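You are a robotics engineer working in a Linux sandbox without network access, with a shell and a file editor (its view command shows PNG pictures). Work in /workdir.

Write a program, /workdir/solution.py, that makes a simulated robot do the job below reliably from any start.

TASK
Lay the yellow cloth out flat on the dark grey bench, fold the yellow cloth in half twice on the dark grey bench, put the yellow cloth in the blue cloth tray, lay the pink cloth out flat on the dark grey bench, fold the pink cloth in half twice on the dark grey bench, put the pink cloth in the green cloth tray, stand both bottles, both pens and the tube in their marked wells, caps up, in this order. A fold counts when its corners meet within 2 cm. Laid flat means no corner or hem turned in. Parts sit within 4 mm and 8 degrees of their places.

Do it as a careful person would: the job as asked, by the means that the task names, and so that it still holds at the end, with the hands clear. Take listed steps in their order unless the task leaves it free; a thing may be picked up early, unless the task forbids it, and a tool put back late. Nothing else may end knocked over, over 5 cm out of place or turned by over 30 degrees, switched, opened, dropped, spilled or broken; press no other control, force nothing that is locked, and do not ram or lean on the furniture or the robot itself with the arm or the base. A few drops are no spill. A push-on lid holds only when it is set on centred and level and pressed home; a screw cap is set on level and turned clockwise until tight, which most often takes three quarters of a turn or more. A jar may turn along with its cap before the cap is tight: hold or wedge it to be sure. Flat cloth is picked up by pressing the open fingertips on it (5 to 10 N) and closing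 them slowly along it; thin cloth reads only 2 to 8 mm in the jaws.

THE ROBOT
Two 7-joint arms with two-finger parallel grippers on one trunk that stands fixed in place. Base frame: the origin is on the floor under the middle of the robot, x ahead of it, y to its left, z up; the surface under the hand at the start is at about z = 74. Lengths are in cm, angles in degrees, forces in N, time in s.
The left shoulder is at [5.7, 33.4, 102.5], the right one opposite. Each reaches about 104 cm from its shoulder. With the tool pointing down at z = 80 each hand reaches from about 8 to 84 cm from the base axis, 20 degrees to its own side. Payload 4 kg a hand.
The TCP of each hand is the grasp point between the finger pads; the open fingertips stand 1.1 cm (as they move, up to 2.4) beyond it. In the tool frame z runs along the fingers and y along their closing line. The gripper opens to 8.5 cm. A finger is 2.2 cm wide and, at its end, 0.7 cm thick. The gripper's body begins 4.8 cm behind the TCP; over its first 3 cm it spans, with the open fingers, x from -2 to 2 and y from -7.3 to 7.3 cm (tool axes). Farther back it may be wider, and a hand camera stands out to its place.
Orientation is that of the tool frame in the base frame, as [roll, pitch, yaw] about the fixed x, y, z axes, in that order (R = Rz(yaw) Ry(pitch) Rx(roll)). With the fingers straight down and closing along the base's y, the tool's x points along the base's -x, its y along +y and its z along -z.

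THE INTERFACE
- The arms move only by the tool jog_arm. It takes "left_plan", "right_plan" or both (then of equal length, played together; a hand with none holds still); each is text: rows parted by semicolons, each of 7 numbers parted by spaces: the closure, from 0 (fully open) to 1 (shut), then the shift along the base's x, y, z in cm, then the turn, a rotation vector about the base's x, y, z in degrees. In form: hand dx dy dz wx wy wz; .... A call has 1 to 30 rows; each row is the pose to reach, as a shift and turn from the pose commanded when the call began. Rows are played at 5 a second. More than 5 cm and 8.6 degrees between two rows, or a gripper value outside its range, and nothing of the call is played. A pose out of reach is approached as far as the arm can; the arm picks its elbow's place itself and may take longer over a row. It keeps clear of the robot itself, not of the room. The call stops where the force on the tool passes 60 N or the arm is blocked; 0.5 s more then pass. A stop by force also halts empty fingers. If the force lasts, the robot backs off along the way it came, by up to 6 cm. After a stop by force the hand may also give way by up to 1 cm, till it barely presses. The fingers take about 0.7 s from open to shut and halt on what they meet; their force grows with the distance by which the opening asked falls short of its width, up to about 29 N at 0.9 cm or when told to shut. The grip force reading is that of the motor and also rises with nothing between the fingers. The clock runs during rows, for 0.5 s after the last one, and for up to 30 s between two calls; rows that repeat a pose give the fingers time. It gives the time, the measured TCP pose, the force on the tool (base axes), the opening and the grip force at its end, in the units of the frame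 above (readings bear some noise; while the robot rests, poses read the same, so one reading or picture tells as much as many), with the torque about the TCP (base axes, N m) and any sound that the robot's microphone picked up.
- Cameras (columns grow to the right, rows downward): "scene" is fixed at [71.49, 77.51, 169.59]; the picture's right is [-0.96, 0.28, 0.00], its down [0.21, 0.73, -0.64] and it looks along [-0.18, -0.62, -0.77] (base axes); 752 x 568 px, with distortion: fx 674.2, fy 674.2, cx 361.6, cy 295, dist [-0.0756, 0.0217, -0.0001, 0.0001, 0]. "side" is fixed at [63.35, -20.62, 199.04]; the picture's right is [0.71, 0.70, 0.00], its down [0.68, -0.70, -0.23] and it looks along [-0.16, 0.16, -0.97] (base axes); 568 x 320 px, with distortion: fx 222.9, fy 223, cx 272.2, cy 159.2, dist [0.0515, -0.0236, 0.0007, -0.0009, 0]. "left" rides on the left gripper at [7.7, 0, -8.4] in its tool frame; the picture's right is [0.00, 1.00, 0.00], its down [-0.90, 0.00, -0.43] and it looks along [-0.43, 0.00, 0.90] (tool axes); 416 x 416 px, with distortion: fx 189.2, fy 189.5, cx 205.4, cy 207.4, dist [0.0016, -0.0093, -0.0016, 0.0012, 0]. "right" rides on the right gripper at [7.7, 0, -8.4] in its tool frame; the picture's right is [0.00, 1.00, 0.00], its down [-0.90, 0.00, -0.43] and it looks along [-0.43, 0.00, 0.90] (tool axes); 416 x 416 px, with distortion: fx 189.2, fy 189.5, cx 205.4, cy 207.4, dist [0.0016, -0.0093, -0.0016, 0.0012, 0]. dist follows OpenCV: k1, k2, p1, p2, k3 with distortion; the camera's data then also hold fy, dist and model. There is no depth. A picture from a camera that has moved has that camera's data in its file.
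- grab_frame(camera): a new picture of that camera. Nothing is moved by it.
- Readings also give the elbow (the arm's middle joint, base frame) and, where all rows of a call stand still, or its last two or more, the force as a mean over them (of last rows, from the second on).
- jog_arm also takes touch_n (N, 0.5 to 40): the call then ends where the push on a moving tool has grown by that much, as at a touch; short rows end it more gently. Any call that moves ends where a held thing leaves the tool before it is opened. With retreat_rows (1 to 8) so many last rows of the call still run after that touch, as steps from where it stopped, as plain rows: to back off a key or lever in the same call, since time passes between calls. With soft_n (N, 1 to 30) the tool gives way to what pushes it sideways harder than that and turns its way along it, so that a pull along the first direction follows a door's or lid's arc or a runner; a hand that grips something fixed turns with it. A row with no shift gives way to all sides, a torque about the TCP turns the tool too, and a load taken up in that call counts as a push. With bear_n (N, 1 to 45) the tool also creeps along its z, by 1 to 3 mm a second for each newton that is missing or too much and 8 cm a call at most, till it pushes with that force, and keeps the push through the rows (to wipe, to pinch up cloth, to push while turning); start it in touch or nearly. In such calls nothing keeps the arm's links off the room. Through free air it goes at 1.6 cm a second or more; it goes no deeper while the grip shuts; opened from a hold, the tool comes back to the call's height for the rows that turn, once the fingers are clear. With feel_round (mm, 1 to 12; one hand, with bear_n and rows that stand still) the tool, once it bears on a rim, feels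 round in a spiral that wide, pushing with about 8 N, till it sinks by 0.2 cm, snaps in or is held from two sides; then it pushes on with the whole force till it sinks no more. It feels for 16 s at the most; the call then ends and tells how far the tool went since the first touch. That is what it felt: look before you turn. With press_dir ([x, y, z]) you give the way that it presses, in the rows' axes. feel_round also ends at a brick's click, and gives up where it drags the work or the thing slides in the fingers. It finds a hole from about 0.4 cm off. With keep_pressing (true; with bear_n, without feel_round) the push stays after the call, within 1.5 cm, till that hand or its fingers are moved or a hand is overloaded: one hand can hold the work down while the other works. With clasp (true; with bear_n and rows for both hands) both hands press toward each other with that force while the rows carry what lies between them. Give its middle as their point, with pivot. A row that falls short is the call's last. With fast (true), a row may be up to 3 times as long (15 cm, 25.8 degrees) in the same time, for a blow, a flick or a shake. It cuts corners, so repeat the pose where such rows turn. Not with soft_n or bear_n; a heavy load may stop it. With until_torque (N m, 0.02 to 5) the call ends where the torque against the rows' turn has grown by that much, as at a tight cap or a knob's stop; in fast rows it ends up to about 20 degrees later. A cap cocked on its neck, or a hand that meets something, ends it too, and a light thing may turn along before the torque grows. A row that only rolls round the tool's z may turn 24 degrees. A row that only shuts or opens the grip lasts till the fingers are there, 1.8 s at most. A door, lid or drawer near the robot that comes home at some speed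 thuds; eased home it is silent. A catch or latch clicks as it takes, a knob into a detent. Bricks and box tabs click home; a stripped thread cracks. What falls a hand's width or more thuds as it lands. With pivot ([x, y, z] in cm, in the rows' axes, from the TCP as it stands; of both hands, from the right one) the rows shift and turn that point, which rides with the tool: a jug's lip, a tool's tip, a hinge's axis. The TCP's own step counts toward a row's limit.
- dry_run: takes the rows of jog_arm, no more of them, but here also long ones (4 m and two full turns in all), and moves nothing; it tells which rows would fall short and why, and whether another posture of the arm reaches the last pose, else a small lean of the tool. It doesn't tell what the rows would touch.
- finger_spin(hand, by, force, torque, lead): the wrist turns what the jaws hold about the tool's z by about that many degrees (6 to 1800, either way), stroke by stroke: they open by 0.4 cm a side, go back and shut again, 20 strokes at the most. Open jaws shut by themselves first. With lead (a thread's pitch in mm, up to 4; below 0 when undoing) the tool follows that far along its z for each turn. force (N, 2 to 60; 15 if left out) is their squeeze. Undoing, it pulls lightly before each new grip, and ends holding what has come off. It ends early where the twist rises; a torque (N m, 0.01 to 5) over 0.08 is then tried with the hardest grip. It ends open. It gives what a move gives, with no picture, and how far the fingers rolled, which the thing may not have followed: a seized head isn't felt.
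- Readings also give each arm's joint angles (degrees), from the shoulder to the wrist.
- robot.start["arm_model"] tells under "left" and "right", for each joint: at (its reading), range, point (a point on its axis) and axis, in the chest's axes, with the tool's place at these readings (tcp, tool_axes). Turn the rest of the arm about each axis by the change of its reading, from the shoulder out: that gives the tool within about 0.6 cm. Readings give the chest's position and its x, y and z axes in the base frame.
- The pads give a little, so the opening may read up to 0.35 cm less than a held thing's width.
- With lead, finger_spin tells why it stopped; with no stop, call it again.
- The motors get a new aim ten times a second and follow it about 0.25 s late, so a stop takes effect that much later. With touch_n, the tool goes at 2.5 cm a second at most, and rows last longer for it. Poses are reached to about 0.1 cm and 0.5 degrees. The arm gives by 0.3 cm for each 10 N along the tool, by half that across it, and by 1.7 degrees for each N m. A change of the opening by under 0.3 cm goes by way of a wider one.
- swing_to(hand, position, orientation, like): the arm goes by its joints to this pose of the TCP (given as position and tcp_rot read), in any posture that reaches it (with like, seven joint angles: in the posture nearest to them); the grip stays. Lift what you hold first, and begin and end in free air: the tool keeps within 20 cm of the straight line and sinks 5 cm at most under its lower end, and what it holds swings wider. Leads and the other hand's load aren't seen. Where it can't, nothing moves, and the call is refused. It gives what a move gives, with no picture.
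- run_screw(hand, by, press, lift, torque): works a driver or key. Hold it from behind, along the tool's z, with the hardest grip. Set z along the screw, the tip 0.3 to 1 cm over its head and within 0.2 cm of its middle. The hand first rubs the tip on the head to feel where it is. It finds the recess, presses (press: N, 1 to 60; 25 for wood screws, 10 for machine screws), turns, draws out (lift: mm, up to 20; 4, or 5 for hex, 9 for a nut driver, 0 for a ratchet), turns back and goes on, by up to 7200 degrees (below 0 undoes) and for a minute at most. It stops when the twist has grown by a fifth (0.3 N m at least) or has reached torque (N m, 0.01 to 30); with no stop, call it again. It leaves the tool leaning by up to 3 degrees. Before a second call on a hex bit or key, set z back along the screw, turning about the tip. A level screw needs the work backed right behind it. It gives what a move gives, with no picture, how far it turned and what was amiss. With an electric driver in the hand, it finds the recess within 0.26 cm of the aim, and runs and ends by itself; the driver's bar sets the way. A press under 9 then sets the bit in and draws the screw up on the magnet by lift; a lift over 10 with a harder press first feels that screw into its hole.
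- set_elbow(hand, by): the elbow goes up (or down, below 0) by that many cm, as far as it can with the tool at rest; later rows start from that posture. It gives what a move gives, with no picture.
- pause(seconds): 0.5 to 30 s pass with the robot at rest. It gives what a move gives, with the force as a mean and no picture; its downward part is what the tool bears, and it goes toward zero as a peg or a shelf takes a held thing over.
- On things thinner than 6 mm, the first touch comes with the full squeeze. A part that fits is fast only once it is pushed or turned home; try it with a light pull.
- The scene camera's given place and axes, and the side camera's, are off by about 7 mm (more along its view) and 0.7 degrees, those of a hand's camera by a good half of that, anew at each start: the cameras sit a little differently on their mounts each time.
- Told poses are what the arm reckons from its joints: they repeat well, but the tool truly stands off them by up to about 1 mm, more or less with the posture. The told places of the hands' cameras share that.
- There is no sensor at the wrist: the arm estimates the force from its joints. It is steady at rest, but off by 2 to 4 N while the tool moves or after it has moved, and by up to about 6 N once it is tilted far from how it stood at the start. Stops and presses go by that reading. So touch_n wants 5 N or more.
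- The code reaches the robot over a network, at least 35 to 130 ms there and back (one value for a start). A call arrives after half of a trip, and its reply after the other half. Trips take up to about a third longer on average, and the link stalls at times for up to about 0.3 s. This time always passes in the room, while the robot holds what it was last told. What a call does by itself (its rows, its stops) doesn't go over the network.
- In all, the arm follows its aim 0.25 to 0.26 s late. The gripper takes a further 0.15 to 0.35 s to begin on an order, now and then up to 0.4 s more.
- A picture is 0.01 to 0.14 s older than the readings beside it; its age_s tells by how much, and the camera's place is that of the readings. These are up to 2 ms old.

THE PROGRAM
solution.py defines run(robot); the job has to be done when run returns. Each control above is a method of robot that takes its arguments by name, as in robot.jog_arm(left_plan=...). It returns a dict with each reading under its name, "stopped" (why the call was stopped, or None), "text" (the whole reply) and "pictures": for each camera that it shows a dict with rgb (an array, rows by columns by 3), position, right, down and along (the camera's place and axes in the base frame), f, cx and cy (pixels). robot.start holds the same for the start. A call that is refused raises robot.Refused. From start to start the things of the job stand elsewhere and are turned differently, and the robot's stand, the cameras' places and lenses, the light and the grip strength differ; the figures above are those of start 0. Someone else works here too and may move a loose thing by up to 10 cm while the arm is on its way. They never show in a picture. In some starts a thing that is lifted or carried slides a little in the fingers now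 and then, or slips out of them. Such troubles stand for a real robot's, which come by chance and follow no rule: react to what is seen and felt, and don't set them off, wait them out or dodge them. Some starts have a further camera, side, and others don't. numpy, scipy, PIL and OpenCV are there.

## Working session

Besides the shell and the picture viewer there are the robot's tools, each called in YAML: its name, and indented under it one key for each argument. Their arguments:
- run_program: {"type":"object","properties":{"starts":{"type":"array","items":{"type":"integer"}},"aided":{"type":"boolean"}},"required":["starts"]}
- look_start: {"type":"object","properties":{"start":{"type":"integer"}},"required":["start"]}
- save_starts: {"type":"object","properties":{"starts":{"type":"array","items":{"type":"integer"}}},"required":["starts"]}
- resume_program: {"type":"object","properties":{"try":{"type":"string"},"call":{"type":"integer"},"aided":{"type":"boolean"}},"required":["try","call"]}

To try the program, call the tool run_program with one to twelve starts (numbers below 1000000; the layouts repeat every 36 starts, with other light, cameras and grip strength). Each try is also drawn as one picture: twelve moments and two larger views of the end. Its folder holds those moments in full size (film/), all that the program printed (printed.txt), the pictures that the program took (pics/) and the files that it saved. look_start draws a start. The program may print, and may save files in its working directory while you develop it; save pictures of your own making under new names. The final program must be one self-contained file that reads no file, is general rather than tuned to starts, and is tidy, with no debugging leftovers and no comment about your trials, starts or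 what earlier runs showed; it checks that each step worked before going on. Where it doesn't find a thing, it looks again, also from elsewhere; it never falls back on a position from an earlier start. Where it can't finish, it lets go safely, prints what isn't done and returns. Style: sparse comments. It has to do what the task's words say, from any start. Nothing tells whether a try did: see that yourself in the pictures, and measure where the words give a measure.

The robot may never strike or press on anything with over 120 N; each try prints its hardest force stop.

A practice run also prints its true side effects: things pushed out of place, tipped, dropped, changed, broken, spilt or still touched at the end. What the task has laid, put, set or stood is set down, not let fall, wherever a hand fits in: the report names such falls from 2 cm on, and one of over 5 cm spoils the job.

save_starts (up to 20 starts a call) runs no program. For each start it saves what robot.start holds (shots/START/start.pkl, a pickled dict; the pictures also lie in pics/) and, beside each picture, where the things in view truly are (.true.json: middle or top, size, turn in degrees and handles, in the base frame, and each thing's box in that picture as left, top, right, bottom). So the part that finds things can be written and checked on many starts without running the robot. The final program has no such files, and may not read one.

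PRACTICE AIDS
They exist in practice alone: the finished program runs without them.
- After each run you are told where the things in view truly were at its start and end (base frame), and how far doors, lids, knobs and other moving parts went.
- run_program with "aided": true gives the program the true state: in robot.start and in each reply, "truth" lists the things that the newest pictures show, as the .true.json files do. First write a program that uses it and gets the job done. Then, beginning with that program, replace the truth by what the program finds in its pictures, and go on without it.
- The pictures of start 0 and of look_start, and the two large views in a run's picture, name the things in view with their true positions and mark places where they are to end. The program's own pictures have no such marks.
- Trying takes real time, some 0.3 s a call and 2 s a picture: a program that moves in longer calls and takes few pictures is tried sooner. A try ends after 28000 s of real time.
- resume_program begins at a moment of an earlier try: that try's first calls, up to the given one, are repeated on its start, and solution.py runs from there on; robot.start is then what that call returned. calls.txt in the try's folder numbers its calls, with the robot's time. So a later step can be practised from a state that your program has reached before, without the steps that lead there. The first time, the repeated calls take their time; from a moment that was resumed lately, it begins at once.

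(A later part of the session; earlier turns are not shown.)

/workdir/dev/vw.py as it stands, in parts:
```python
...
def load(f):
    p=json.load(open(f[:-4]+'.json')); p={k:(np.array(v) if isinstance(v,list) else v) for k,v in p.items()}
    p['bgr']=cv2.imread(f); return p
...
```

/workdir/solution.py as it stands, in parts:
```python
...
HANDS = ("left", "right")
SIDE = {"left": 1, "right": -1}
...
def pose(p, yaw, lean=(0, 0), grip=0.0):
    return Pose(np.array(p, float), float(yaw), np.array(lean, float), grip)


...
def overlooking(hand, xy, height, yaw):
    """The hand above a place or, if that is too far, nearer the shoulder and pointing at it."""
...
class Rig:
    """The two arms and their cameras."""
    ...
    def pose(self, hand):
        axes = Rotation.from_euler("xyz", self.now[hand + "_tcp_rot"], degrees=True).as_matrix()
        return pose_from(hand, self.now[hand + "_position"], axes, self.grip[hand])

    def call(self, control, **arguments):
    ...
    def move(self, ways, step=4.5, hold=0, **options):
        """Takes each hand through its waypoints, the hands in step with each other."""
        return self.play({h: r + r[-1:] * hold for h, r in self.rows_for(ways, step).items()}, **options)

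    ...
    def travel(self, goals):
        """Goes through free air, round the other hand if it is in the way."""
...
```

```bash
cd /workdir; cat dev/f5.py
```

```text
import sys,re,glob,ast,numpy as np
# first fold-2 pinches: where the hem-side finger's lowest edge stands relative to both layers' hems
np.set_printoptions(precision=1,suppress=True,linewidth=220)
rows=[]
for run in sys.argv[1:]:
  for d in sorted(glob.glob(f'runs/{run}_start*')):
    L=open(d+'/log.txt').read().split('\n'); fresh=False
    for i,l in enumerate(L):
        if l.startswith('FOLD True'): fresh=True
        if l.startswith('FOLD False') and 'None' not in l:
            was,fresh=fresh,False
            n=[x for x in L[:i] if x.startswith('#')][-1].split()[0]
            prev=[x for x in L[:i] if x.startswith('SEEN')][-1]
            c0=np.array(ast.literal_eval(prev.split(' at ')[1]))
            W=[];P=[]
            for x in L[i+1:]:
                if x.startswith('#') and ' jog' in x and len(re.findall(r'w([\d.]+)/',x))==2:
                    W.append([float(v) for v in re.findall(r'w([\d.]+)/',x)])
                    P.append([[float(v) for v in m] for m in re.findall(r' [lr] ([-\d.]+) ([-\d.]+) ([\d.]+) y[-\d]+ l([-\d]+),([-\d]+)',x)])
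                if x.startswith(('UNDO','RUNWAY','SEEN')): break
            k=[j for j,w in enumerate(W) if max(w)<1.7]
            if not k or not was: continue
            k=k[0]; p=np.array(P[k-1]); hem=int(np.argmin(np.linalg.norm(p[:,:2]-c0[:,:2].mean(0),axis=1)))
            staged=min(W[k])>1
            wf=W[min(k+2,len(W)-1)] if staged else W[k]
            lean=p[hem,3:]; a=np.radians(np.hypot(*lean)); inw=p[1-hem,:2]-p[hem,:2]; inw/=np.linalg.norm(inw)
            tip=p[hem,:2]+2.3*np.sin(a)*inw; edge=tip-1.1*np.cos(a)*inw
            al=np.array([-inw[1],inw[0]])
            ends=[[j for j in range(4) if s*(c0[j,:2]-edge)@al>0] for s in (1,-1)]
            if len(ends[0])!=2: continue
            # layers: cyclic neighbours at different ends belong to one hem
            hems=[(j,(j+1)%4) for j in range(4) if (j in ends[0])!=((j+1)%4 in ends[0])]
            hems.sort(key=lambda h:c0[list(h),2].sum())
            ins=[float((edge-c0[list(h),:2].mean(0))@inw) for h in hems]; mid=[float((c0[list(h),:2].mean(0)-edge)@al) for h in hems]
            rows.append((wf[hem],d[5:],n,staged,ins,mid,[c0[list(h),2]-74 for h in hems],np.hypot(*lean),wf[1-hem]))
for r in sorted(rows,key=lambda r:r[0]): print('%.2f'%r[0],r[1].ljust(12),r[2].ljust(5),'S' if r[3] else ' ','edge inside lower/upper hem %.1f %.1f'%tuple(r[4]),' middle off %.1f %.1f'%tuple(r[5]),'z',*r[6],'lean %.0f'%r[7],r[8])
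```

```bash
cd /workdir; python3 -c "import mujoco" 2>&1 | tail -1; python3 - <<'E'
import pickle
s=pickle.load(open('shots/0/start.pkl','rb'))
for h in ('left','right'):
    m=s['arm_model'][h]
    print(h, m if not isinstance(m,dict) else {k:(v if k!='joints' else None) for k,v in m.items()})
    for j in m.get('joints',[]): print('  ',j)
E
for f in runs/054_start*/log.txt; do grep -B1 "^SHORT" $f | grep -v "^--" | cut -c1-420 | sed "s|^|$(echo $f | cut -d/ -f2 | cut -c5-) |" ; done | head -50; cat dev/arm1.py | head -50
```

```text
left {'at': [-38.63, 28.08, -68.86, 90.33, 26.48, 79.91, 147.28], 'range': [[-175.0, 175.0], [-126.0, 126.0], [-175.0, 175.0], [2.0, 145.0], [-175.0, 175.0], [-117.0, 117.0], [-175.0, 175.0]], 'point': [[6.0, 33.0, -12.84], [5.66, 33.42, 0.0], [13.0, 40.1, 18.56], [20.47, 45.78, 37.4], [37.48, 34.19, 34.04], [46.25, 28.54, 32.19], [46.24, 28.52, 15.44]], 'axis': [[0.0, 0.0, -1.0], [-0.6243, 0.7812, 0.0], [0.3677, 0.2939, 0.8823], [0.4177, 0.7955, -0.4391], [0.8287, -0.5316, -0.1749], [0.54, 0.8417, 0.0], [0.0002, -0.0002, -1.0]], 'slides': [False, False, False, False, False, False, False], 'tcp': [46.25, 28.52, 1.24], 'tool_axes': [[-1.0, -0.0006, -0.0002], [-0.0006, 1.0, -0.0002], [0.0002, -0.0002, -1.0]]}
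right {'at': [0.21, 18.57, -37.13, 80.16, 11.17, 84.96, 143.14], 'range': [[-175.0, 175.0], [-126.0, 126.0], [-175.0, 175.0], [2.0, 145.0], [-175.0, 175.0], [-117.0, 117.0], [-175.0, 175.0]], 'point': [[6.0, -33.0, -12.84], [6.0, -33.54, 0.0], [12.71, -34.15, 19.94], [19.04, -33.62, 40.01], [35.28, -20.66, 38.29], [43.71, -14.31, 37.36], [43.71, -14.31, 20.61]], 'axis': [[0.0, 0.0, 1.0], [-0.0037, 1.0, 0.0], [-0.3185, -0.0012, -0.9479], [-0.5751, 0.7952, 0.1922], [-0.7969, -0.5976, 0.0882], [-0.6, 0.8, -0.0007], [-0.0001, 0.0008, 1.0]], 'slides': [False, False, False, False, False, False, False], 'tcp': [43.71, -14.32, 6.41], 'tool_axes': [[-1.0, -0.0002, -0.0001], [-0.0002, 1.0, -0.0008], [0.0001, -0.0008, -1.0]]}
start10 #276 jog_ 13s t=632.1 l 40.6 -5.6 90.3 y179 l16,-1 F1,-1,-3 w0.24/33 r 52.2 -5.7 90.9 y-181 l-16,0 F1,0,-0 w0.32/33   
start10 SHORT ['left hand out of reach, approached as far as the arm can: row 5 (row 5: the arm would meet the other arm; short by 0.4 cm and 0.0 degrees)'] [([75.1, 31.9, 29.3, 97.5, -4.2, 43.4, -47.6], [12.39, 11.4, 138.01]), ([39.4, 49.7, 29.4, 61.3, -26.5, 89.6, -13.4], [31.4, -13.0, 129.52])]
start10 #282 jog_ 1s t=645.0 l 44.4 -11.7 88.2 y179 l14,-1 F-1,-1,-2 w3.75/0 r 54.4 -14.4 89.3 y-181 l-14,0 F-1,2,0 w3.75/0   
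start10 SHORT ['left hand out of reach, approached as far as the arm can: row 1 (row 1: the arm would meet the other arm; short by 1.4 cm and 1.0 degrees)'] [([79.4, 45.5, 44.1, 82.6, -24.7, 52.6, -33.4], [12.29, 3.3, 131.6]), ([33.7, 47.5, 31.7, 69.5, -25.3, 82.9, -2.9], [32.4, -16.19, 130.59])]
start10 #382 jog_ 4s t=877.9 l 39.2 -1.6 95.4 y155 l11,-0 F-1,-1,-4 w5.43/0 r 53.9 -9.9 94.7 y-159 l-12,-0 F-1,1,1 w5.43/0   
start10 SHORT ['left hand out of reach, approached as far as the arm can: row 11 (row 11: the arm would meet the other arm; short by 1.1 cm and 4.0 degrees)'] [([85.0, 28.3, 49.4, 97.8, -17.0, 54.8, -7.3], [8.52, 12.79, 139.28]), ([39.5, 46.3, 36.8, 62.5, -27.4, 91.2, 14.4], [30.11, -14.0, 131.29])]
start10 #383 jog_ 4s t=881.2 l 36.0 -6.0 89.6 y180 l16,-0 F-1,1,-2 w4.56/0 r 55.7 -5.9 89.0 y-180 l-16,0 F-2,1,-2 w4.51/0   
start10 SHORT ['left hand out of reach, approached as far as the arm can: row 7 (row 7: the arm would meet the other arm; short by 1.1 cm and 0.0 degrees)'] [([95.9, 37.0, 54.3, 102.1, -24.1, 45.6, -34.9], [4.1, 7.28, 135.82]), ([35.7, 55.0, 28.5, 53.2, -27.3, 91.9, -12.1], [34.51, -13.31, 126.41])]
start10 #384 jog_ 1s t=882.0 l 36.1 -6.0 91.8 y180 l16,-0 F-1,1,-3 w4.56/0   
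start10 SHORT ['left hand out of reach, approached as far as the arm can: row 1 (row 1: the arm would meet the other arm; short by 1.9 cm and 0.0 degrees)'] [([96.9, 35.3, 55.8, 100.4, -22.2, 48.6, -36.0], [3.78, 8.3, 136.5])]
start12 #123 jog_ 4s t=292.2 l 41.2 -11.3 100.4 y119 l0,0 F0,-1,2 w7.00/0 r 49.6 -28.6 99.3 y-125 l0,-0 F-2,4,1 w7.00/0   
start12 SHORT ['left hand out of reach, approached as far as the arm can: row 5 (row 5: the arm would meet the other arm; short by 1.8 cm and 5.0 degrees)'] [([45.5, 38.0, -12.4, 60.9, 7.9, 81.8, 4.9], [24.51, 15.0, 135.69]), ([-133.9, -35.9, -107.8, 90.0, -34.4, 79.6, 84.5], [22.4, -13.88, 136.19])]
start12 #125 jog_ 2s t=296.7 l 29.6 -17.9 94.6 y157 l-0,-0 F-1,-2,1 w4.52/0   
start12 SHORT ['left hand out of reach, approached as far as the arm can: row 1 (row 1: the arm would meet the other arm; short by 3.6 cm and 0.0 degrees)'] [([62.4, 38.7, -4.8, 69.5, 3.1, 71.8, -43.7], [18.69, 9.99, 135.29])]
start12 #308 jog_ 4s t=746.0 l 40.1 -10.0 96.6 y148 l11,-0 F-1,-0,0 w5.76/0 r 53.3 -21.0 96.0 y-153 l-11,0 F-0,3,-0 w5.76/0   
start12 SHORT ['left hand out of reach, approached as far as the arm can: row 10 (row 10: the arm would meet the other arm; short by 1.0 cm and 4.0 degrees)'] [([57.1, 31.6, 1.5, 79.5, 8.6, 62.9, -27.3], [18.39, 14.79, 138.3]), ([30.6, 38.5, 33.9, 73.7, -20.8, 85.1, 30.3], [29.1, -20.09, 135.19])]
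start12 #309 jog_ 3s t=748.8 l 35.5 -15.4 90.1 y179 l16,-0 F-1,-0,-0 w4.56/0 r 56.0 -15.7 89.0 y-181 l-16,0 F1,2,-0 w4.49/0   
start12 SHORT ['left hand out of reach, approached as far as the arm can: row 8 (row 8: the arm would meet the other arm; short by 2.1 cm and 0.0 degrees)'] [([72.7, 37.5, 10.6, 83.4, 9.8, 52.8, -69.3], [14.2, 8.61, 135.8]), ([29.1, 50.2, 28.4, 63.8, -23.8, 86.7, -2.9], [34.69, -17.72, 129.2])]
start12 #310 jog_ 1s t=749.5 l 35.5 -15.4 91.0 y179 l16,-0 F-0,0,-0 w4.56/0   
start12 SHORT ['left hand out of reach, approached as far as the arm can: row 1 (row 1: the arm would meet the other arm; short by 3.1 cm and 0.0 degrees)'] [([72.6, 36.8, 10.6, 82.9, 9.7, 53.9, -69.0], [14.11, 8.98, 136.11])]
start15 #468 jog_ 3s t=1158.2 l 42.0 -10.1 91.7 y178 l16,1 F1,0,-1 w4.52/0 r 61.1 -10.0 91.0 y-178 l-14,0 F1,-0,-0 w4.49/0   
start15 SHORT ['left hand out of reach, approached as far as the arm can: row 14 (row 14: the arm would meet the other arm; short by 1.1 cm and 4.0 degrees)'] [([72.7, 36.3, 25.6, 85.0, -2.5, 52.4, -49.8], [14.01, 9.2, 136.19]), ([23.0, 57.5, 10.0, 40.1, -12.6, 96.4, -14.7], [38.9, -19.59, 125.01])]
start19 #403 jog_ 7s t=959.2 l 40.0 -4.8 96.6 y148 l11,0 F0,0,-1 w5.80/0 r 53.2 -15.6 95.9 y-152 l-11,-0 F-1,-2,1 w5.80/0   
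start19 SHORT ['left hand out of reach, approached as far as the arm can: row 10 (row 10: the arm would meet the other arm; short by 1.0 cm and 4.0 degrees)'] [([14.2, 49.5, -78.1, 86.5, 59.0, 84.2, -63.3], [36.9, 26.2, 130.3]), ([39.7, 42.6, 43.5, 70.1, -27.9, 89.2, 29.9], [28.6, -15.18, 133.21])]
start19 #404 jog_ 3s t=962.0 l 34.5 -10.3 90.6 y180 l16,-0 F0,0,-0 w4.46/0 r 56.0 -10.2 89.0 y-180 l-16,-0 F0,-1,1 w4.46/0   
start19 SHORT ['left hand out of reach, approached as far as the arm can: row 8 (row 8: the arm would meet the other arm; short by 3.1 cm and 0.0 degrees)'] [([29.4, 48.3, -64.3, 92.0, 61.6, 73.7, -108.3], [33.49, 18.5, 130.89]), ([31.9, 52.5, 25.5, 57.8, -23.2, 89.2, -9.4], [34.8, -15.8, 127.91])]
start19 #405 jog_ 3s t=966.7 l 34.5 -10.4 93.4 y180 l16,-0 F-1,0,0 w4.46/0   
start19 SHORT ['left hand out of reach, approached as far as the arm can: row 1 (row 1: the arm would meet the other arm; short by 1.0 cm and 0.0 degrees)'] [([96.3, 36.0, 51.0, 92.4, -18.1, 54.1, -44.2], [4.01, 7.89, 136.2])]
start22 #248 jog_ 1s t=568.1 r 18.7 -41.4 76.6 y-69 l-8,23 F2,-1,-2 w6.04/0  {'bear_n': 8, 'press_dir': [0, 0, -1]} 
start22 SHORT ["right hand out of reach, approached as far as the arm can: row 3 (row 3: the arm would meet the robot's body; short by 0.0 cm and 0.0 degrees)"] [([80.1, -83.0, 93.1, 142.5, 64.9, 74.4, 73.1], [0.01, -74.3, 108.19])]
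start22 #261 jog_ 2s t=587.2 l 58.8 16.9 107.0 y180 l3,-1 F1,-1,1 w8.52/0 r 60.0 -10.8 107.0 y-180 l3,1 F2,0,0 w8.52/0   
start22 SHORT ['right hand out of reach, approached as far as the arm can: row 2 (row 2: joint 1 at its end (1 is at the shoulder); short by 2.1 cm and 1.0 degrees)'] [([9.8, 32.4, -13.9, 58.9, 7.5, 86.2, -21.5], [28.18, 29.71, 138.08]), ([175.2, -53.5, 96.4, 51.7, 58.5, 104.4, -49.6], [39.41, -34.59, 127.99])]
start22 #262 jog_ 2s t=589.2 l 48.4 34.9 107.0 y180 l1,-0 F1,-1,0 w8.52/0 r 50.2 -6.2 107.1 y-180 l1,0 F0,-0,-0 w8.52/0   
start22 SHORT ['right hand out of reach, approached as far as the arm can: row 6 (row 6: joint 1 at its end (1 is at the shoulder); short by 2.1 cm and 0.0 degrees)'] [([-11.6, 16.0, -11.9, 83.6, 3.1, 80.2, -0.2], [17.1, 35.91, 143.01]), ([175.4, -48.4, 94.4, 66.7, 50.6, 101.5, -64.8], [36.99, -34.28, 130.9])]
start27 #234 jog_ 10s t=509.6 l 37.1 -10.6 89.3 y177 l0,-0 F0,-1,-1 w0.16/42 r 60.6 -11.8 89.4 y-182 l0,0 F1,-0,0 w0.24/42   
start27 SHORT ['left hand out of reach, approached as far as the arm can: row 5 (row 5: the arm would meet the other arm; short by 0.3 cm and 1.0 degrees)'] [([54.8, 38.1, 0.7, 81.1, -0.4, 60.6, -51.4], [21.41, 12.12, 135.6]), ([34.4, 45.8, 26.8, 69.2, -20.3, 69.2, -10.0], [31.4, -16.4, 131.59])]
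start27 #237 jog_ 2s t=514.9 l 45.9 -10.6 81.0 y177 l0,-0 F-0,-0,-1 w2.97/0 r 69.5 -11.7 83.8 y-182 l0,0 F-0,-1,0 w3.05/0   
start27 SHORT ['left hand out of reach, approached as far as the arm can: row 1 (row 1: the arm would meet the other arm; short by 2.7 cm and 0.0 degrees)'] [([42.0, 51.4, -10.7, 72.0, 10.0, 57.3, -51.6], [30.79, 11.42, 128.81]), ([24.2, 60.4, 17.0, 46.5, -15.3, 74.4, -13.9], [39.71, -18.5, 123.1])]
start27 #238 jog_ 1s t=515.7 l 45.8 -10.5 82.0 y177 l0,-0 F0,-0,-1 w2.97/0 r 69.5 -11.7 83.9 y-182 l-0,0 F-0,-1,0 w3.05/0   
start27 SHORT ['left hand out of reach, approached as far as the arm can: row 1 (row 1: the arm would meet the other arm; short by 1.7 cm and 0.0 degrees)'] [([42.0, 50.7, -10.8, 71.5, 9.9, 58.5, -51.4], [30.5, 11.7, 129.2]), ([23.9, 60.9, 16.9, 45.1, -15.4, 75.7, -13.9], [39.91, -18.6, 122.81])]
start27 #239 jog_ 1s t=516.5 l 45.9 -10.5 82.0 y177 l0,-0 F-0,-1,-2 w2.97/0 r 69.4 -11.7 83.9 y-182 l0,0 F1,-0,0 w3.05/0   
start27 SHORT ['left hand out of reach, approached as far as the arm can: row 1 (row 1: the arm would meet the other arm; short by 1.8 cm and 0.0 degrees)'] [([42.0, 50.7, -10.8, 71.5, 9.9, 58.5, -51.4], [30.5, 11.7, 129.2]), ([24.2, 60.2, 16.9, 46.7, -15.3, 74.4, -13.8], [39.59, -18.51, 123.2])]
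start38 #487 jog_ 5s t=1104.5 l 42.4 -9.1 92.9 y169 l14,-0 F0,0,1 w4.88/0 r 60.0 -12.3 92.2 y-173 l-15,-0 F-1,0,0 w4.80/0   
start38 SHORT ['left hand out of reach, approached as far as the arm can: row 13 (row 13: the arm would meet the other arm; short by 1.0 cm and 4.0 degrees)'] [([49.4, 34.0, -9.7, 84.1, 20.8, 56.2, -56.8], [21.61, 15.61, 137.42]), ([23.5, 54.6, 15.0, 44.6, -15.4, 96.3, -5.9], [37.79, -19.78, 126.68])]
start38 #496 jog_ 18s t=1126.0 l 45.4 -10.9 89.4 y180 l16,0 F1,0,-1 w0.35/42 r 57.0 -11.0 90.9 y-180 l-16,-0 F-1,1,-1 w0.53/28   
start38 SHORT ['left hand out of reach, approached as far as the arm can: row 5 (row 5: the arm would meet the other arm; short by 1.6 cm and 0.0 degrees)'] [([73.8, 41.7, 33.1, 82.6, -11.5, 50.2, -43.2], [14.48, 6.1, 133.7]), ([26.8, 52.1, 16.4, 53.1, -16.6, 92.0, -12.7], [35.99, -18.5, 128.2])]
start38 #499 jog_ 1s t=1130.2 l 54.3 -10.8 81.2 y180 l16,-0 F-1,-1,-0 w3.04/0 r 65.9 -10.9 84.3 y-179 l-10,2 F-1,0,1 w3.04/0   
start38 SHORT ['left hand out of reach, approached as far as the arm can: row 1 (row 1: the arm would meet the other arm; short by 2.6 cm and 0.0 degrees)'] [([61.7, 53.6, 28.1, 73.4, -15.1, 45.5, -37.0], [22.7, 3.3, 127.2]), ([22.2, 63.4, 15.4, 39.1, -18.0, 87.5, -11.3], [41.1, -19.29, 121.2])]
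start38 #500 jog_ 1s t=1131.0 l 54.2 -10.9 82.4 y180 l16,-0 F1,-0,0 w3.04/0 r 65.9 -10.9 84.6 y-180 l-9,3 F0,1,-1 w3.04/0   
start38 SHORT ['left hand out of reach, approached as far as the arm can: row 1 (row 1: the arm would meet the other arm; short by 1.3 cm and 0.0 degrees)'] [([62.0, 52.6, 28.4, 73.0, -14.7, 46.8, -37.2], [22.31, 3.6, 127.8]), ([22.0, 62.9, 15.2, 39.6, -18.3, 87.3, -11.5], [40.99, -19.5, 121.48])]
exec(open('/workdir/dev/lib.py').read())
import re
def arm(hand,q,re_=7.0,ru=4.5,rw=5):
    line = q.wrist - SHOULDER[hand]
    along = unit(line)
    part = min((UPPER_ARM ** 2 - FOREARM ** 2 + line @ line) / (2 * norm(line)), UPPER_ARM)
    elbow = SHOULDER[hand] + part * along + math.sqrt(UPPER_ARM ** 2 - part ** 2) * unit(UP - along[2] * along)
    pts=np.concatenate([np.linspace(SHOULDER[hand],elbow,12),np.linspace(elbow,q.wrist,10)[1:]])
    r=np.interp(np.arange(21),[0,8,11,14,20],[ru,ru,re_,4.5,rw])
    return np.column_stack([pts,r]),elbow
rows=[]
for d in sorted(glob.glob('/workdir/runs/05[03]_start*')):
    L=open(d+'/log.txt').read().splitlines(); P={}
    for i,l in enumerate(L):
        if not l.startswith('#') or 'grab' in l: continue
        for m in re.finditer(r' ([lr]) ([-\d.]+) ([-\d.]+) ([-\d.]+) y([-\d]+) l([-\d]+),([-\d]+)',l):
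            v=[float(x) for x in m.groups()[1:]]; P['left' if m[1]=='l' else 'right']=pose(v[:3],v[3],v[4:])
        if len(P)==2:
            short=i+1<len(L) and L[i+1].startswith('SHORT') and 'other arm' in L[i+1]
            g=gap(*(arm(h,P[h])[0] for h in HANDS))
            rows.append((g,short,d[-11:],l.split()[0],clearances(P)[1],[np.round(P[h].p).tolist()+np.round(P[h].lean).tolist() for h in HANDS]))
rows.sort(key=lambda r:r[0])
print('short',np.round([r[0] for r in rows if r[1]],1))
print('free',np.round([r[0] for r in rows if not r[1]][:150],1))
for r in [r for r in rows if r[1] and r[0]>4.5][:30]: print(np.round(r[0],1),*r[2:4],r[5])
print()
for r in [r for r in rows if r[0]<-1.9]: print(np.round(r[0],1),*r[1:4],round(r[4],1),r[5])
```

```bash
cd /workdir; python3 dev/f5.py 053 054 | cut -c1-150
```

```text
0.22 053_start3   #173    edge inside lower/upper hem 0.4 0.4  middle off -0.4 0.0 z [0.1 0.1] [0.8 0.7] lean 16 0.37
0.22 054_start45  #535  S edge inside lower/upper hem 0.3 0.5  middle off 0.6 0.0 z [0.1 0.3] [0.7 0.2] lean 16 0.33
0.23 053_start21  #322    edge inside lower/upper hem 0.3 0.5  middle off 0.5 0.1 z [0.1 0.5] [0.7 0.1] lean 16 0.56
0.23 054_start15  #124  S edge inside lower/upper hem 0.2 0.2  middle off -0.1 0.4 z [0.1 0.1] [0.2 0.3] lean 16 0.31
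0.23 054_start15  #305  S edge inside lower/upper hem 0.1 0.3  middle off 0.4 0.2 z [0.1 0.1] [0.3 0.2] lean 16 0.31
0.23 054_start15  #467  S edge inside lower/upper hem 0.3 0.0  middle off 0.4 -0.0 z [0.1 0.1] [1.2 0.3] lean 16 0.31
0.23 054_start31  #161  S edge inside lower/upper hem 0.5 0.2  middle off 0.4 0.0 z [0.2 0.1] [0.1 0.3] lean 16 0.35
0.24 054_start10  #135  S edge inside lower/upper hem -0.2 0.3  middle off -0.2 -0.1 z [0.1 0.1] [0.3 0.8] lean 16 0.35
0.24 054_start12  #166  S edge inside lower/upper hem 0.3 0.4  middle off 0.8 0.3 z [0.1 0.1] [0.5 0.2] lean 16 0.36
0.24 054_start27  #420  S edge inside lower/upper hem 0.7 0.5  middle off 0.3 0.2 z [0.1 0.1] [0.3 0.3] lean 16 0.32
0.24 054_start27  #591  S edge inside lower/upper hem 0.4 0.2  middle off 0.3 -0.0 z [0.5 0.1] [1.4 1.4] lean 16 0.32
0.24 054_start38  #124  S edge inside lower/upper hem 0.5 0.3  middle off -0.4 0.2 z [0.1 0.1] [0.1 0.9] lean 16 0.29
0.24 054_start38  #635  S edge inside lower/upper hem 0.2 0.4  middle off -0.6 0.1 z [0.3 0.1] [0.4 0.5] lean 16 0.33
0.24 054_start53  #357  S edge inside lower/upper hem 0.2 0.4  middle off 0.2 -0.1 z [0.1 0.1] [0.9 0.3] lean 16 0.32
0.24 054_start53  #499  S edge inside lower/upper hem -0.6 0.3  middle off -1.1 -0.0 z [0.1 0.1] [0.4 0.2] lean 16 0.32
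0.25 053_start17  #267  S edge inside lower/upper hem -0.2 0.5  middle off 0.6 -0.3 z [0.1 0.1] [0.2 0.1] lean 16 0.31
0.25 053_start17  #374    edge inside lower/upper hem -0.3 0.2  middle off -0.0 0.6 z [0.1 0.1] [0.4 0.1] lean 16 0.37
0.25 054_start19  #121  S edge inside lower/upper hem 0.3 0.2  middle off 0.3 -0.0 z [0.1 0.1] [0.5 0.3] lean 16 0.32
0.25 054_start6   #139  S edge inside lower/upper hem 0.4 0.3  middle off 0.5 -0.3 z [0.1 0.1] [0.5 0.2] lean 16 0.19
0.25 054_start6   #299  S edge inside lower/upper hem 0.3 0.4  middle off -0.4 -0.3 z [0.1 0.1] [0.7 0.8] lean 16 0.31
0.25 054_start6   #434  S edge inside lower/upper hem 0.4 0.3  middle off -0.2 0.2 z [0.1 0.1] [0.3 0.3] lean 16 0.31
0.25 054_start6   #552  S edge inside lower/upper hem 0.4 0.5  middle off -0.3 0.0 z [0.1 0.1] [0.3 0.2] lean 16 0.31
0.27 054_start10  #252  S edge inside lower/upper hem 0.1 0.2  middle off -0.4 0.1 z [0.1 0.1] [0.3 0.3] lean 16 0.32
0.28 053_start28  #326    edge inside lower/upper hem 0.6 0.7  middle off 0.3 0.1 z [0.1 0.1] [0.4 0.3] lean 16 0.52
0.32 053_start24  #338    edge inside lower/upper hem 0.3 0.5  middle off 0.4 0.1 z [0.1 0.1] [0.2 0.3] lean 16 0.35
0.33 053_start7   #312    edge inside lower/upper hem 0.2 0.2  middle off 0.4 0.0 z [0.1 0.1] [0.2 0.2] lean 16 0.33
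0.35 054_start27  #116  S edge inside lower/upper hem 0.4 0.6  middle off 0.3 0.4 z [0.1 0.1] [0.2 0.3] lean 16 0.35
0.40 053_start17  #100    edge inside lower/upper hem 0.3 0.3  middle off 0.3 -0.2 z [0.1 0.1] [0.3 0.3] lean 16 0.31
0.43 054_start19  #402  S edge inside lower/upper hem 0.4 0.5  middle off 0.6 -0.2 z [0.1 0.1] [0.2 0.4] lean 16 0.32
0.44 054_start45  #293  S edge inside lower/upper hem 0.2 -0.7  middle off -0.1 0.2 z [0.1 0.1] [1.3 0.3] lean 16 0.37
0.45 053_start13  #102  S edge inside lower/upper hem -0.1 0.1  middle off 0.3 0.1 z [0.1 0.1] [0.6 0.2] lean 16 0.35
0.48 054_start22  #102  S edge inside lower/upper hem -0.1 0.1  middle off 0.3 0.1 z [0.1 0.1] [0.3 0.3] lean 16 0.4
0.49 053_start7   #190  S edge inside lower/upper hem 0.3 0.5  middle off -0.2 -0.1 z [0.2 0.1] [0.4 0.4] lean 16 0.36
0.50 054_start19  #269  S edge inside lower/upper hem 0.3 0.5  middle off 0.5 -0.3 z [0.1 0.1] [0.9 0.2] lean 16 0.36
0.51 053_start35  #204    edge inside lower/upper hem 0.2 0.5  middle off 0.3 -0.1 z [0.5 0.1] [0.2 0.5] lean 16 0.36
0.52 054_start53  #235  S edge inside lower/upper hem 0.5 0.1  middle off 0.3 -0.3 z [0.1 0.3] [0.4 0.3] lean 16 0.36
0.53 054_start38  #319  S edge inside lower/upper hem 0.2 0.3  middle off -0.1 -0.1 z [0.2 0.1] [0.3 0.9] lean 16 0.33
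0.53 054_start38  #486  S edge inside lower/upper hem 0.4 0.5  middle off -0.0 -0.2 z [0.1 0.1] [0.2 0.3] lean 16 0.35
0.55 054_start8   #190  S edge inside lower/upper hem 0.4 0.4  middle off 0.4 0.0 z [0.1 0.1] [0.6 0.2] lean 16 0.31
0.58 053_start4   #261    edge inside lower/upper hem 0.3 0.4  middle off 0.0 -0.0 z [0.1 0.1] [0.2 0.3] lean 16 0.4
0.60 053_start35  #370  S edge inside lower/upper hem 0.6 0.5  middle off 0.1 0.5 z [0.1 0.1] [0.5 1.4] lean 16 0.39
0.62 054_start8   #323  S edge inside lower/upper hem 0.3 0.6  middle off 0.1 0.3 z [0.1 0.1] [0.2 0.1] lean 15 0.31
0.63 053_start35  #93   S edge inside lower/upper hem 0.1 0.3  middle off 0.1 0.3 z [0.1 0.1] [0.3 0.7] lean 16 0.45
0.65 053_start4   #114  S edge inside lower/upper hem 0.3 0.4  middle off -0.1 0.1 z [0.1 0.1] [0.2 1.6] lean 16 0.4
0.65 054_start10  #381  S edge inside lower/upper hem 0.0 0.3  middle off 0.1 0.1 z [0.1 0.5] [0.8 0.5] lean 16 0.41
0.67 054_start31  #324  S edge inside lower/upper hem 0.4 0.4  middle off 0.1 -0.0 z [0.1 0.1] [0.8 0.2] lean 16 0.32
0.68 053_start0   #192  S edge inside lower/upper hem 0.2 0.4  middle off 0.3 0.5 z [0.2 0.1] [0.2 0.9] lean 16 0.4
0.76 053_start28  #128  S edge inside lower/upper hem 0.5 0.5  middle off 0.1 0.0 z [0.1 0.1] [0.7 0.2] lean 16 0.52
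```

```bash
cd /workdir; cp -r src dev/src_054; cp solution.py dev/sol_054.py; cat dev/build.py; cat > dev/x9.py <<'E'

def run(robot):
    rig = Rig(robot)
    def show(t): print(t, *[(np.round(rig.now[h + "_joint angles"]).astype(int).tolist(), np.round(rig.now[h + "_elbow"]).astype(int).tolist()) for h in HANDS])
    def swing(h, j3):
        j = np.array(rig.now[h + "_joint angles"]); like = j + (j[2] - j3) * np.array([-0.55, 0.1, -1, 0, 0.7, 0.15, -0.5])
        try:
            r = rig.call("swing_to", hand=h, position=list(rig.now[h + "_position"]), orientation=list(rig.now[h + "_tcp_rot"]), like=like.tolist())
        except robot.Refused as e: print("refused", e)
        show("swing %s %s" % (h, np.round(like)))
    def both(y, z, ly=0, x=40):
        s = rig.move({"left": pose([x, y, z], 180, (16, ly)), "right": pose([x + 11.6, y, z], -180, (-16, ly))}); show("at %s %s %s %s" % (y, z, ly, s))
    def over():
        rig.travel({h: overlooking(h, np.array([46, -10 + 12.5 * SIDE[h]]), 33, 180 * SIDE[h]) for h in HANDS}); show("over")
    show("start")
    over()
    swing("right", -45)
    rig.move({"left": pose([36, -4, 90], 180, (16, 0)), "right": pose([56, -16, 90], -180, (-16, 0))}); show("pre")
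    both(-10, 87); both(-10, 77.5); both(-10, 91); both(15, 91); both(10, 89, 28); both(-18, 78, 28); both(-20, 86)
    over()
    r = rig.call("set_elbow", hand="right", by=30); show("up"); print(r["text"][:200])
    r = rig.call("set_elbow", hand="right", by=-8); show("down"); print(r["text"][:200])
    swing("right", -70)
    swing("left", 0)
    rig.move({"left": pose([36, -4, 90], 180, (16, 0)), "right": pose([56, -16, 90], -180, (-16, 0))}); show("pre")
    both(-10, 87); both(-10, 77.5); both(-10, 91); both(15, 91); both(10, 89, 28); both(-18, 78, 28); both(-20, 86)
    over()
E
python3 dev/build.py dev/x9.py
```

```text
import sys,glob,re
# build.py [final] [extra files...] -> solution.py
args=sys.argv[1:]
final='final' in args
extra=[a for a in args if a!='final']
txt=''.join(open(f).read() for f in sorted(glob.glob('/workdir/src/*.py')))
for f in extra: txt+='\n'+open(f).read()
if final:
    txt=''.join(l for l in txt.splitlines(True) if not l.rstrip().endswith('#D'))
    txt=re.sub(r'\n{4,}','\n\n\n',txt).rstrip()+'\n'
compile(txt,'solution.py','exec')
open('/workdir/solution.py','w').write(txt)
```

run_program:
  starts: [0]
  aided: true

```text
start 0: the program ran to its end; ended at 53 s after 24 calls; force stops 0; side effects: none; picture: runs/055_start0/film.png
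truly, at the start (base frame, cm): yellow cloth middle [65.5, 12.8, 75.8], its own corners [[56.6, 15.6, 74.1], [57.1, 6.7, 74.1], [74.3, 15.6, 74.1], [64.3, 20.7, 74.1]], 31% lying open; dark grey bench top [58.8, 2.0, 74.0], turned -90.0 degrees; blue cloth tray top [59.3, -29.5, 74.4], turned -90.0 degrees; pink cloth middle [60.6, -3.7, 75.7], its own corners [[51.7, -8.4, 74.1], [58.9, -5.7, 74.1], [71.0, -10.6, 74.1], [59.5, -7.8, 75.7]], 31% lying open; green cloth tray top [36.8, -29.5, 74.4], turned -90.0 degrees; kit block middle [64.0, 34.1, 75.5], turned 155.0 degrees; alcohol bottle middle [45.9, 27.9, 78.7], turned -87.0 degrees; cleaner bottle middle [41.4, 14.5, 78.7], turned 42.0 degrees; swab tube middle [48.3, 39.4, 78.1], turned -170.0 degrees; flux pen middle [38.0, 25.9, 74.8], turned 15.0 degrees; oil pen middle [28.2, 31.4, 74.8], turned -4.0 degrees; green cloth tray middle [36.8, -29.5, 75.2], turned -90.0 degrees; blue cloth tray middle [59.3, -29.5, 75.2], turned -90.0 degrees; black plug middle [50.3, 61.3, 74.6], turned -90.0 degrees
truly, at the end (base frame, cm): yellow cloth middle [65.5, 12.8, 75.8], its own corners [[56.6, 15.6, 74.1], [57.1, 6.7, 74.1], [74.3, 15.6, 74.1], [64.3, 20.7, 74.1]], 31% lying open; dark grey bench top [58.8, 2.0, 74.0], turned -90.0 degrees; blue cloth tray top [60.2, -32.7, 74.4], turned -83.0 degrees; pink cloth middle [60.6, -3.7, 75.7], its own corners [[51.7, -8.4, 74.1], [58.9, -5.7, 74.1], [71.0, -10.6, 74.1], [59.5, -7.8, 75.7]], 31% lying open; green cloth tray top [36.3, -33.3, 74.4], turned -94.0 degrees; kit block middle [64.0, 34.1, 75.5], turned 155.0 degrees; alcohol bottle middle [45.9, 27.9, 78.7], turned -87.0 degrees; cleaner bottle middle [41.4, 14.5, 78.7], turned 42.0 degrees; swab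 tube middle [48.3, 39.4, 78.1], turned -170.0 degrees; flux pen middle [38.0, 25.9, 74.8], turned 15.0 degrees; oil pen middle [28.2, 31.4, 74.8], turned -4.0 degrees; green cloth tray middle [36.3, -33.3, 75.2], turned -94.0 degrees; blue cloth tray middle [60.2, -32.7, 75.2], turned -83.0 degrees
5, -40], [38, -31, 130])
at 15 91 0 a pose is out of reach ([22, 14, -16, 123, 24, 33, -56], [16, 30, 143]) ([40, 75, -32, 2, 20, 114, -44], [38, -7, 113])
at 10 89 28 None ([48, 34, -10, 101, 37, 67, -79], [22, 16, 137]) ([8, 60, -49, 64, 10, 63, -41], [42, -29, 124])
at -18 78 28 None ([66, 75, -9, 33, 33, 95, -74], [23, -4, 114]) ([-25, 64, -48, 86, 15, 57, -18], [40, -49, 122])
at -20 86 0 None ([57, 49, -15, 71, 30, 58, -82], [24, 7, 130]) ([-6, 50, -38, 78, 22, 76, -33], [38, -37, 130])
over ([24, 29, -24, 67, 11, 87, -46], [24, 25, 140]) ([-19, 20, -48, 84, 15, 82, -29], [19, -38, 142])
up ([24, 29, -24, 66, 11, 87, -46], [24, 25, 140]) ([-12, 18, -38, 84, 11, 82, -25], [18, -36, 143])
clock: 28.0
left_position: [45.98, 2.48, 106.99]
left_tcp_rot: [-179.8, -0.2, 0.0]
left_force: [-1.7, 0.7, -0.4]
left_moment: [-0.14, -0.3, 0.1]
left_gripper_width: 8.52
left_grip_force: 0.0
left_join
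down ([24, 29, -24, 66, 11, 87, -46], [24, 25, 139]) ([-32, 40, -89, 84, 40, 94, -53], [28, -48, 135])
clock: 30.5
left_position: [45.98, 2.49, 107.01]
left_tcp_rot: [-179.8, -0.2, 0.0]
left_force: [0.1, 0.3, -0.1]
left_moment: [-0.12, 0.03, 0.29]
left_gripper_width: 8.52
left_grip_force: 0.0
left_join
swing right [-21.  38. -70.  84.  26.  91. -44.] ([24, 29, -24, 66, 11, 87, -46], [24, 25, 139]) ([-29, 28, -70, 84, 26, 86, -40], [22, -43, 140])
swing left [ 37.  26.   0.  66.  -5.  83. -34.] ([38, 27, 1, 67, 0, 86, -37], [21, 22, 140]) ([-29, 28, -70, 84, 26, 86, -40], [22, -43, 140])
pre ([63, 26, 4, 104, 17, 43, -71], [15, 17, 140]) ([-5, 59, -55, 60, 35, 92, -41], [42, -37, 125])
at -10 87 0 None ([62, 36, 4, 92, 16, 44, -70], [18, 11, 136]) ([0, 58, -54, 69, 33, 84, -49], [42, -34, 125])
at -10 77.5 0 None ([63, 46, 6, 95, 17, 32, -73], [20, 6, 132]) ([0, 66, -51, 73, 38, 74, -50], [44, -34, 120])
at -10 91 0 None ([62, 34, 4, 89, 15, 50, -68], [18, 13, 138]) ([0, 56, -56, 66, 32, 90, -49], [41, -34, 126])
at 15 91 0 a pose is out of reach ([39, 13, 5, 124, 15, 31, -46], [14, 28, 143]) ([40, 76, -47, 1, 35, 115, -45], [37, -7, 113])
at 10 89 28 None ([64, 34, 12, 102, 26, 60, -69], [17, 12, 138]) ([4, 66, -64, 63, 26, 66, -50], [44, -31, 120])
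at -18 78 28 None ([71, 74, 9, 34, 17, 92, -69], [20, -5, 114]) ([-30, 72, -64, 86, 33, 62, -31], [40, -54, 116])
at -20 86 0 None ([66, 48, 4, 70, 14, 56, -71], [19, 5, 131]) ([-14, 57, -56, 78, 36, 82, -43], [40, -42, 126])
over ([36, 26, -2, 68, 1, 85, -38], [21, 22, 140]) ([-29, 28, -70, 84, 26, 86, -40], [23, -43, 140])
```

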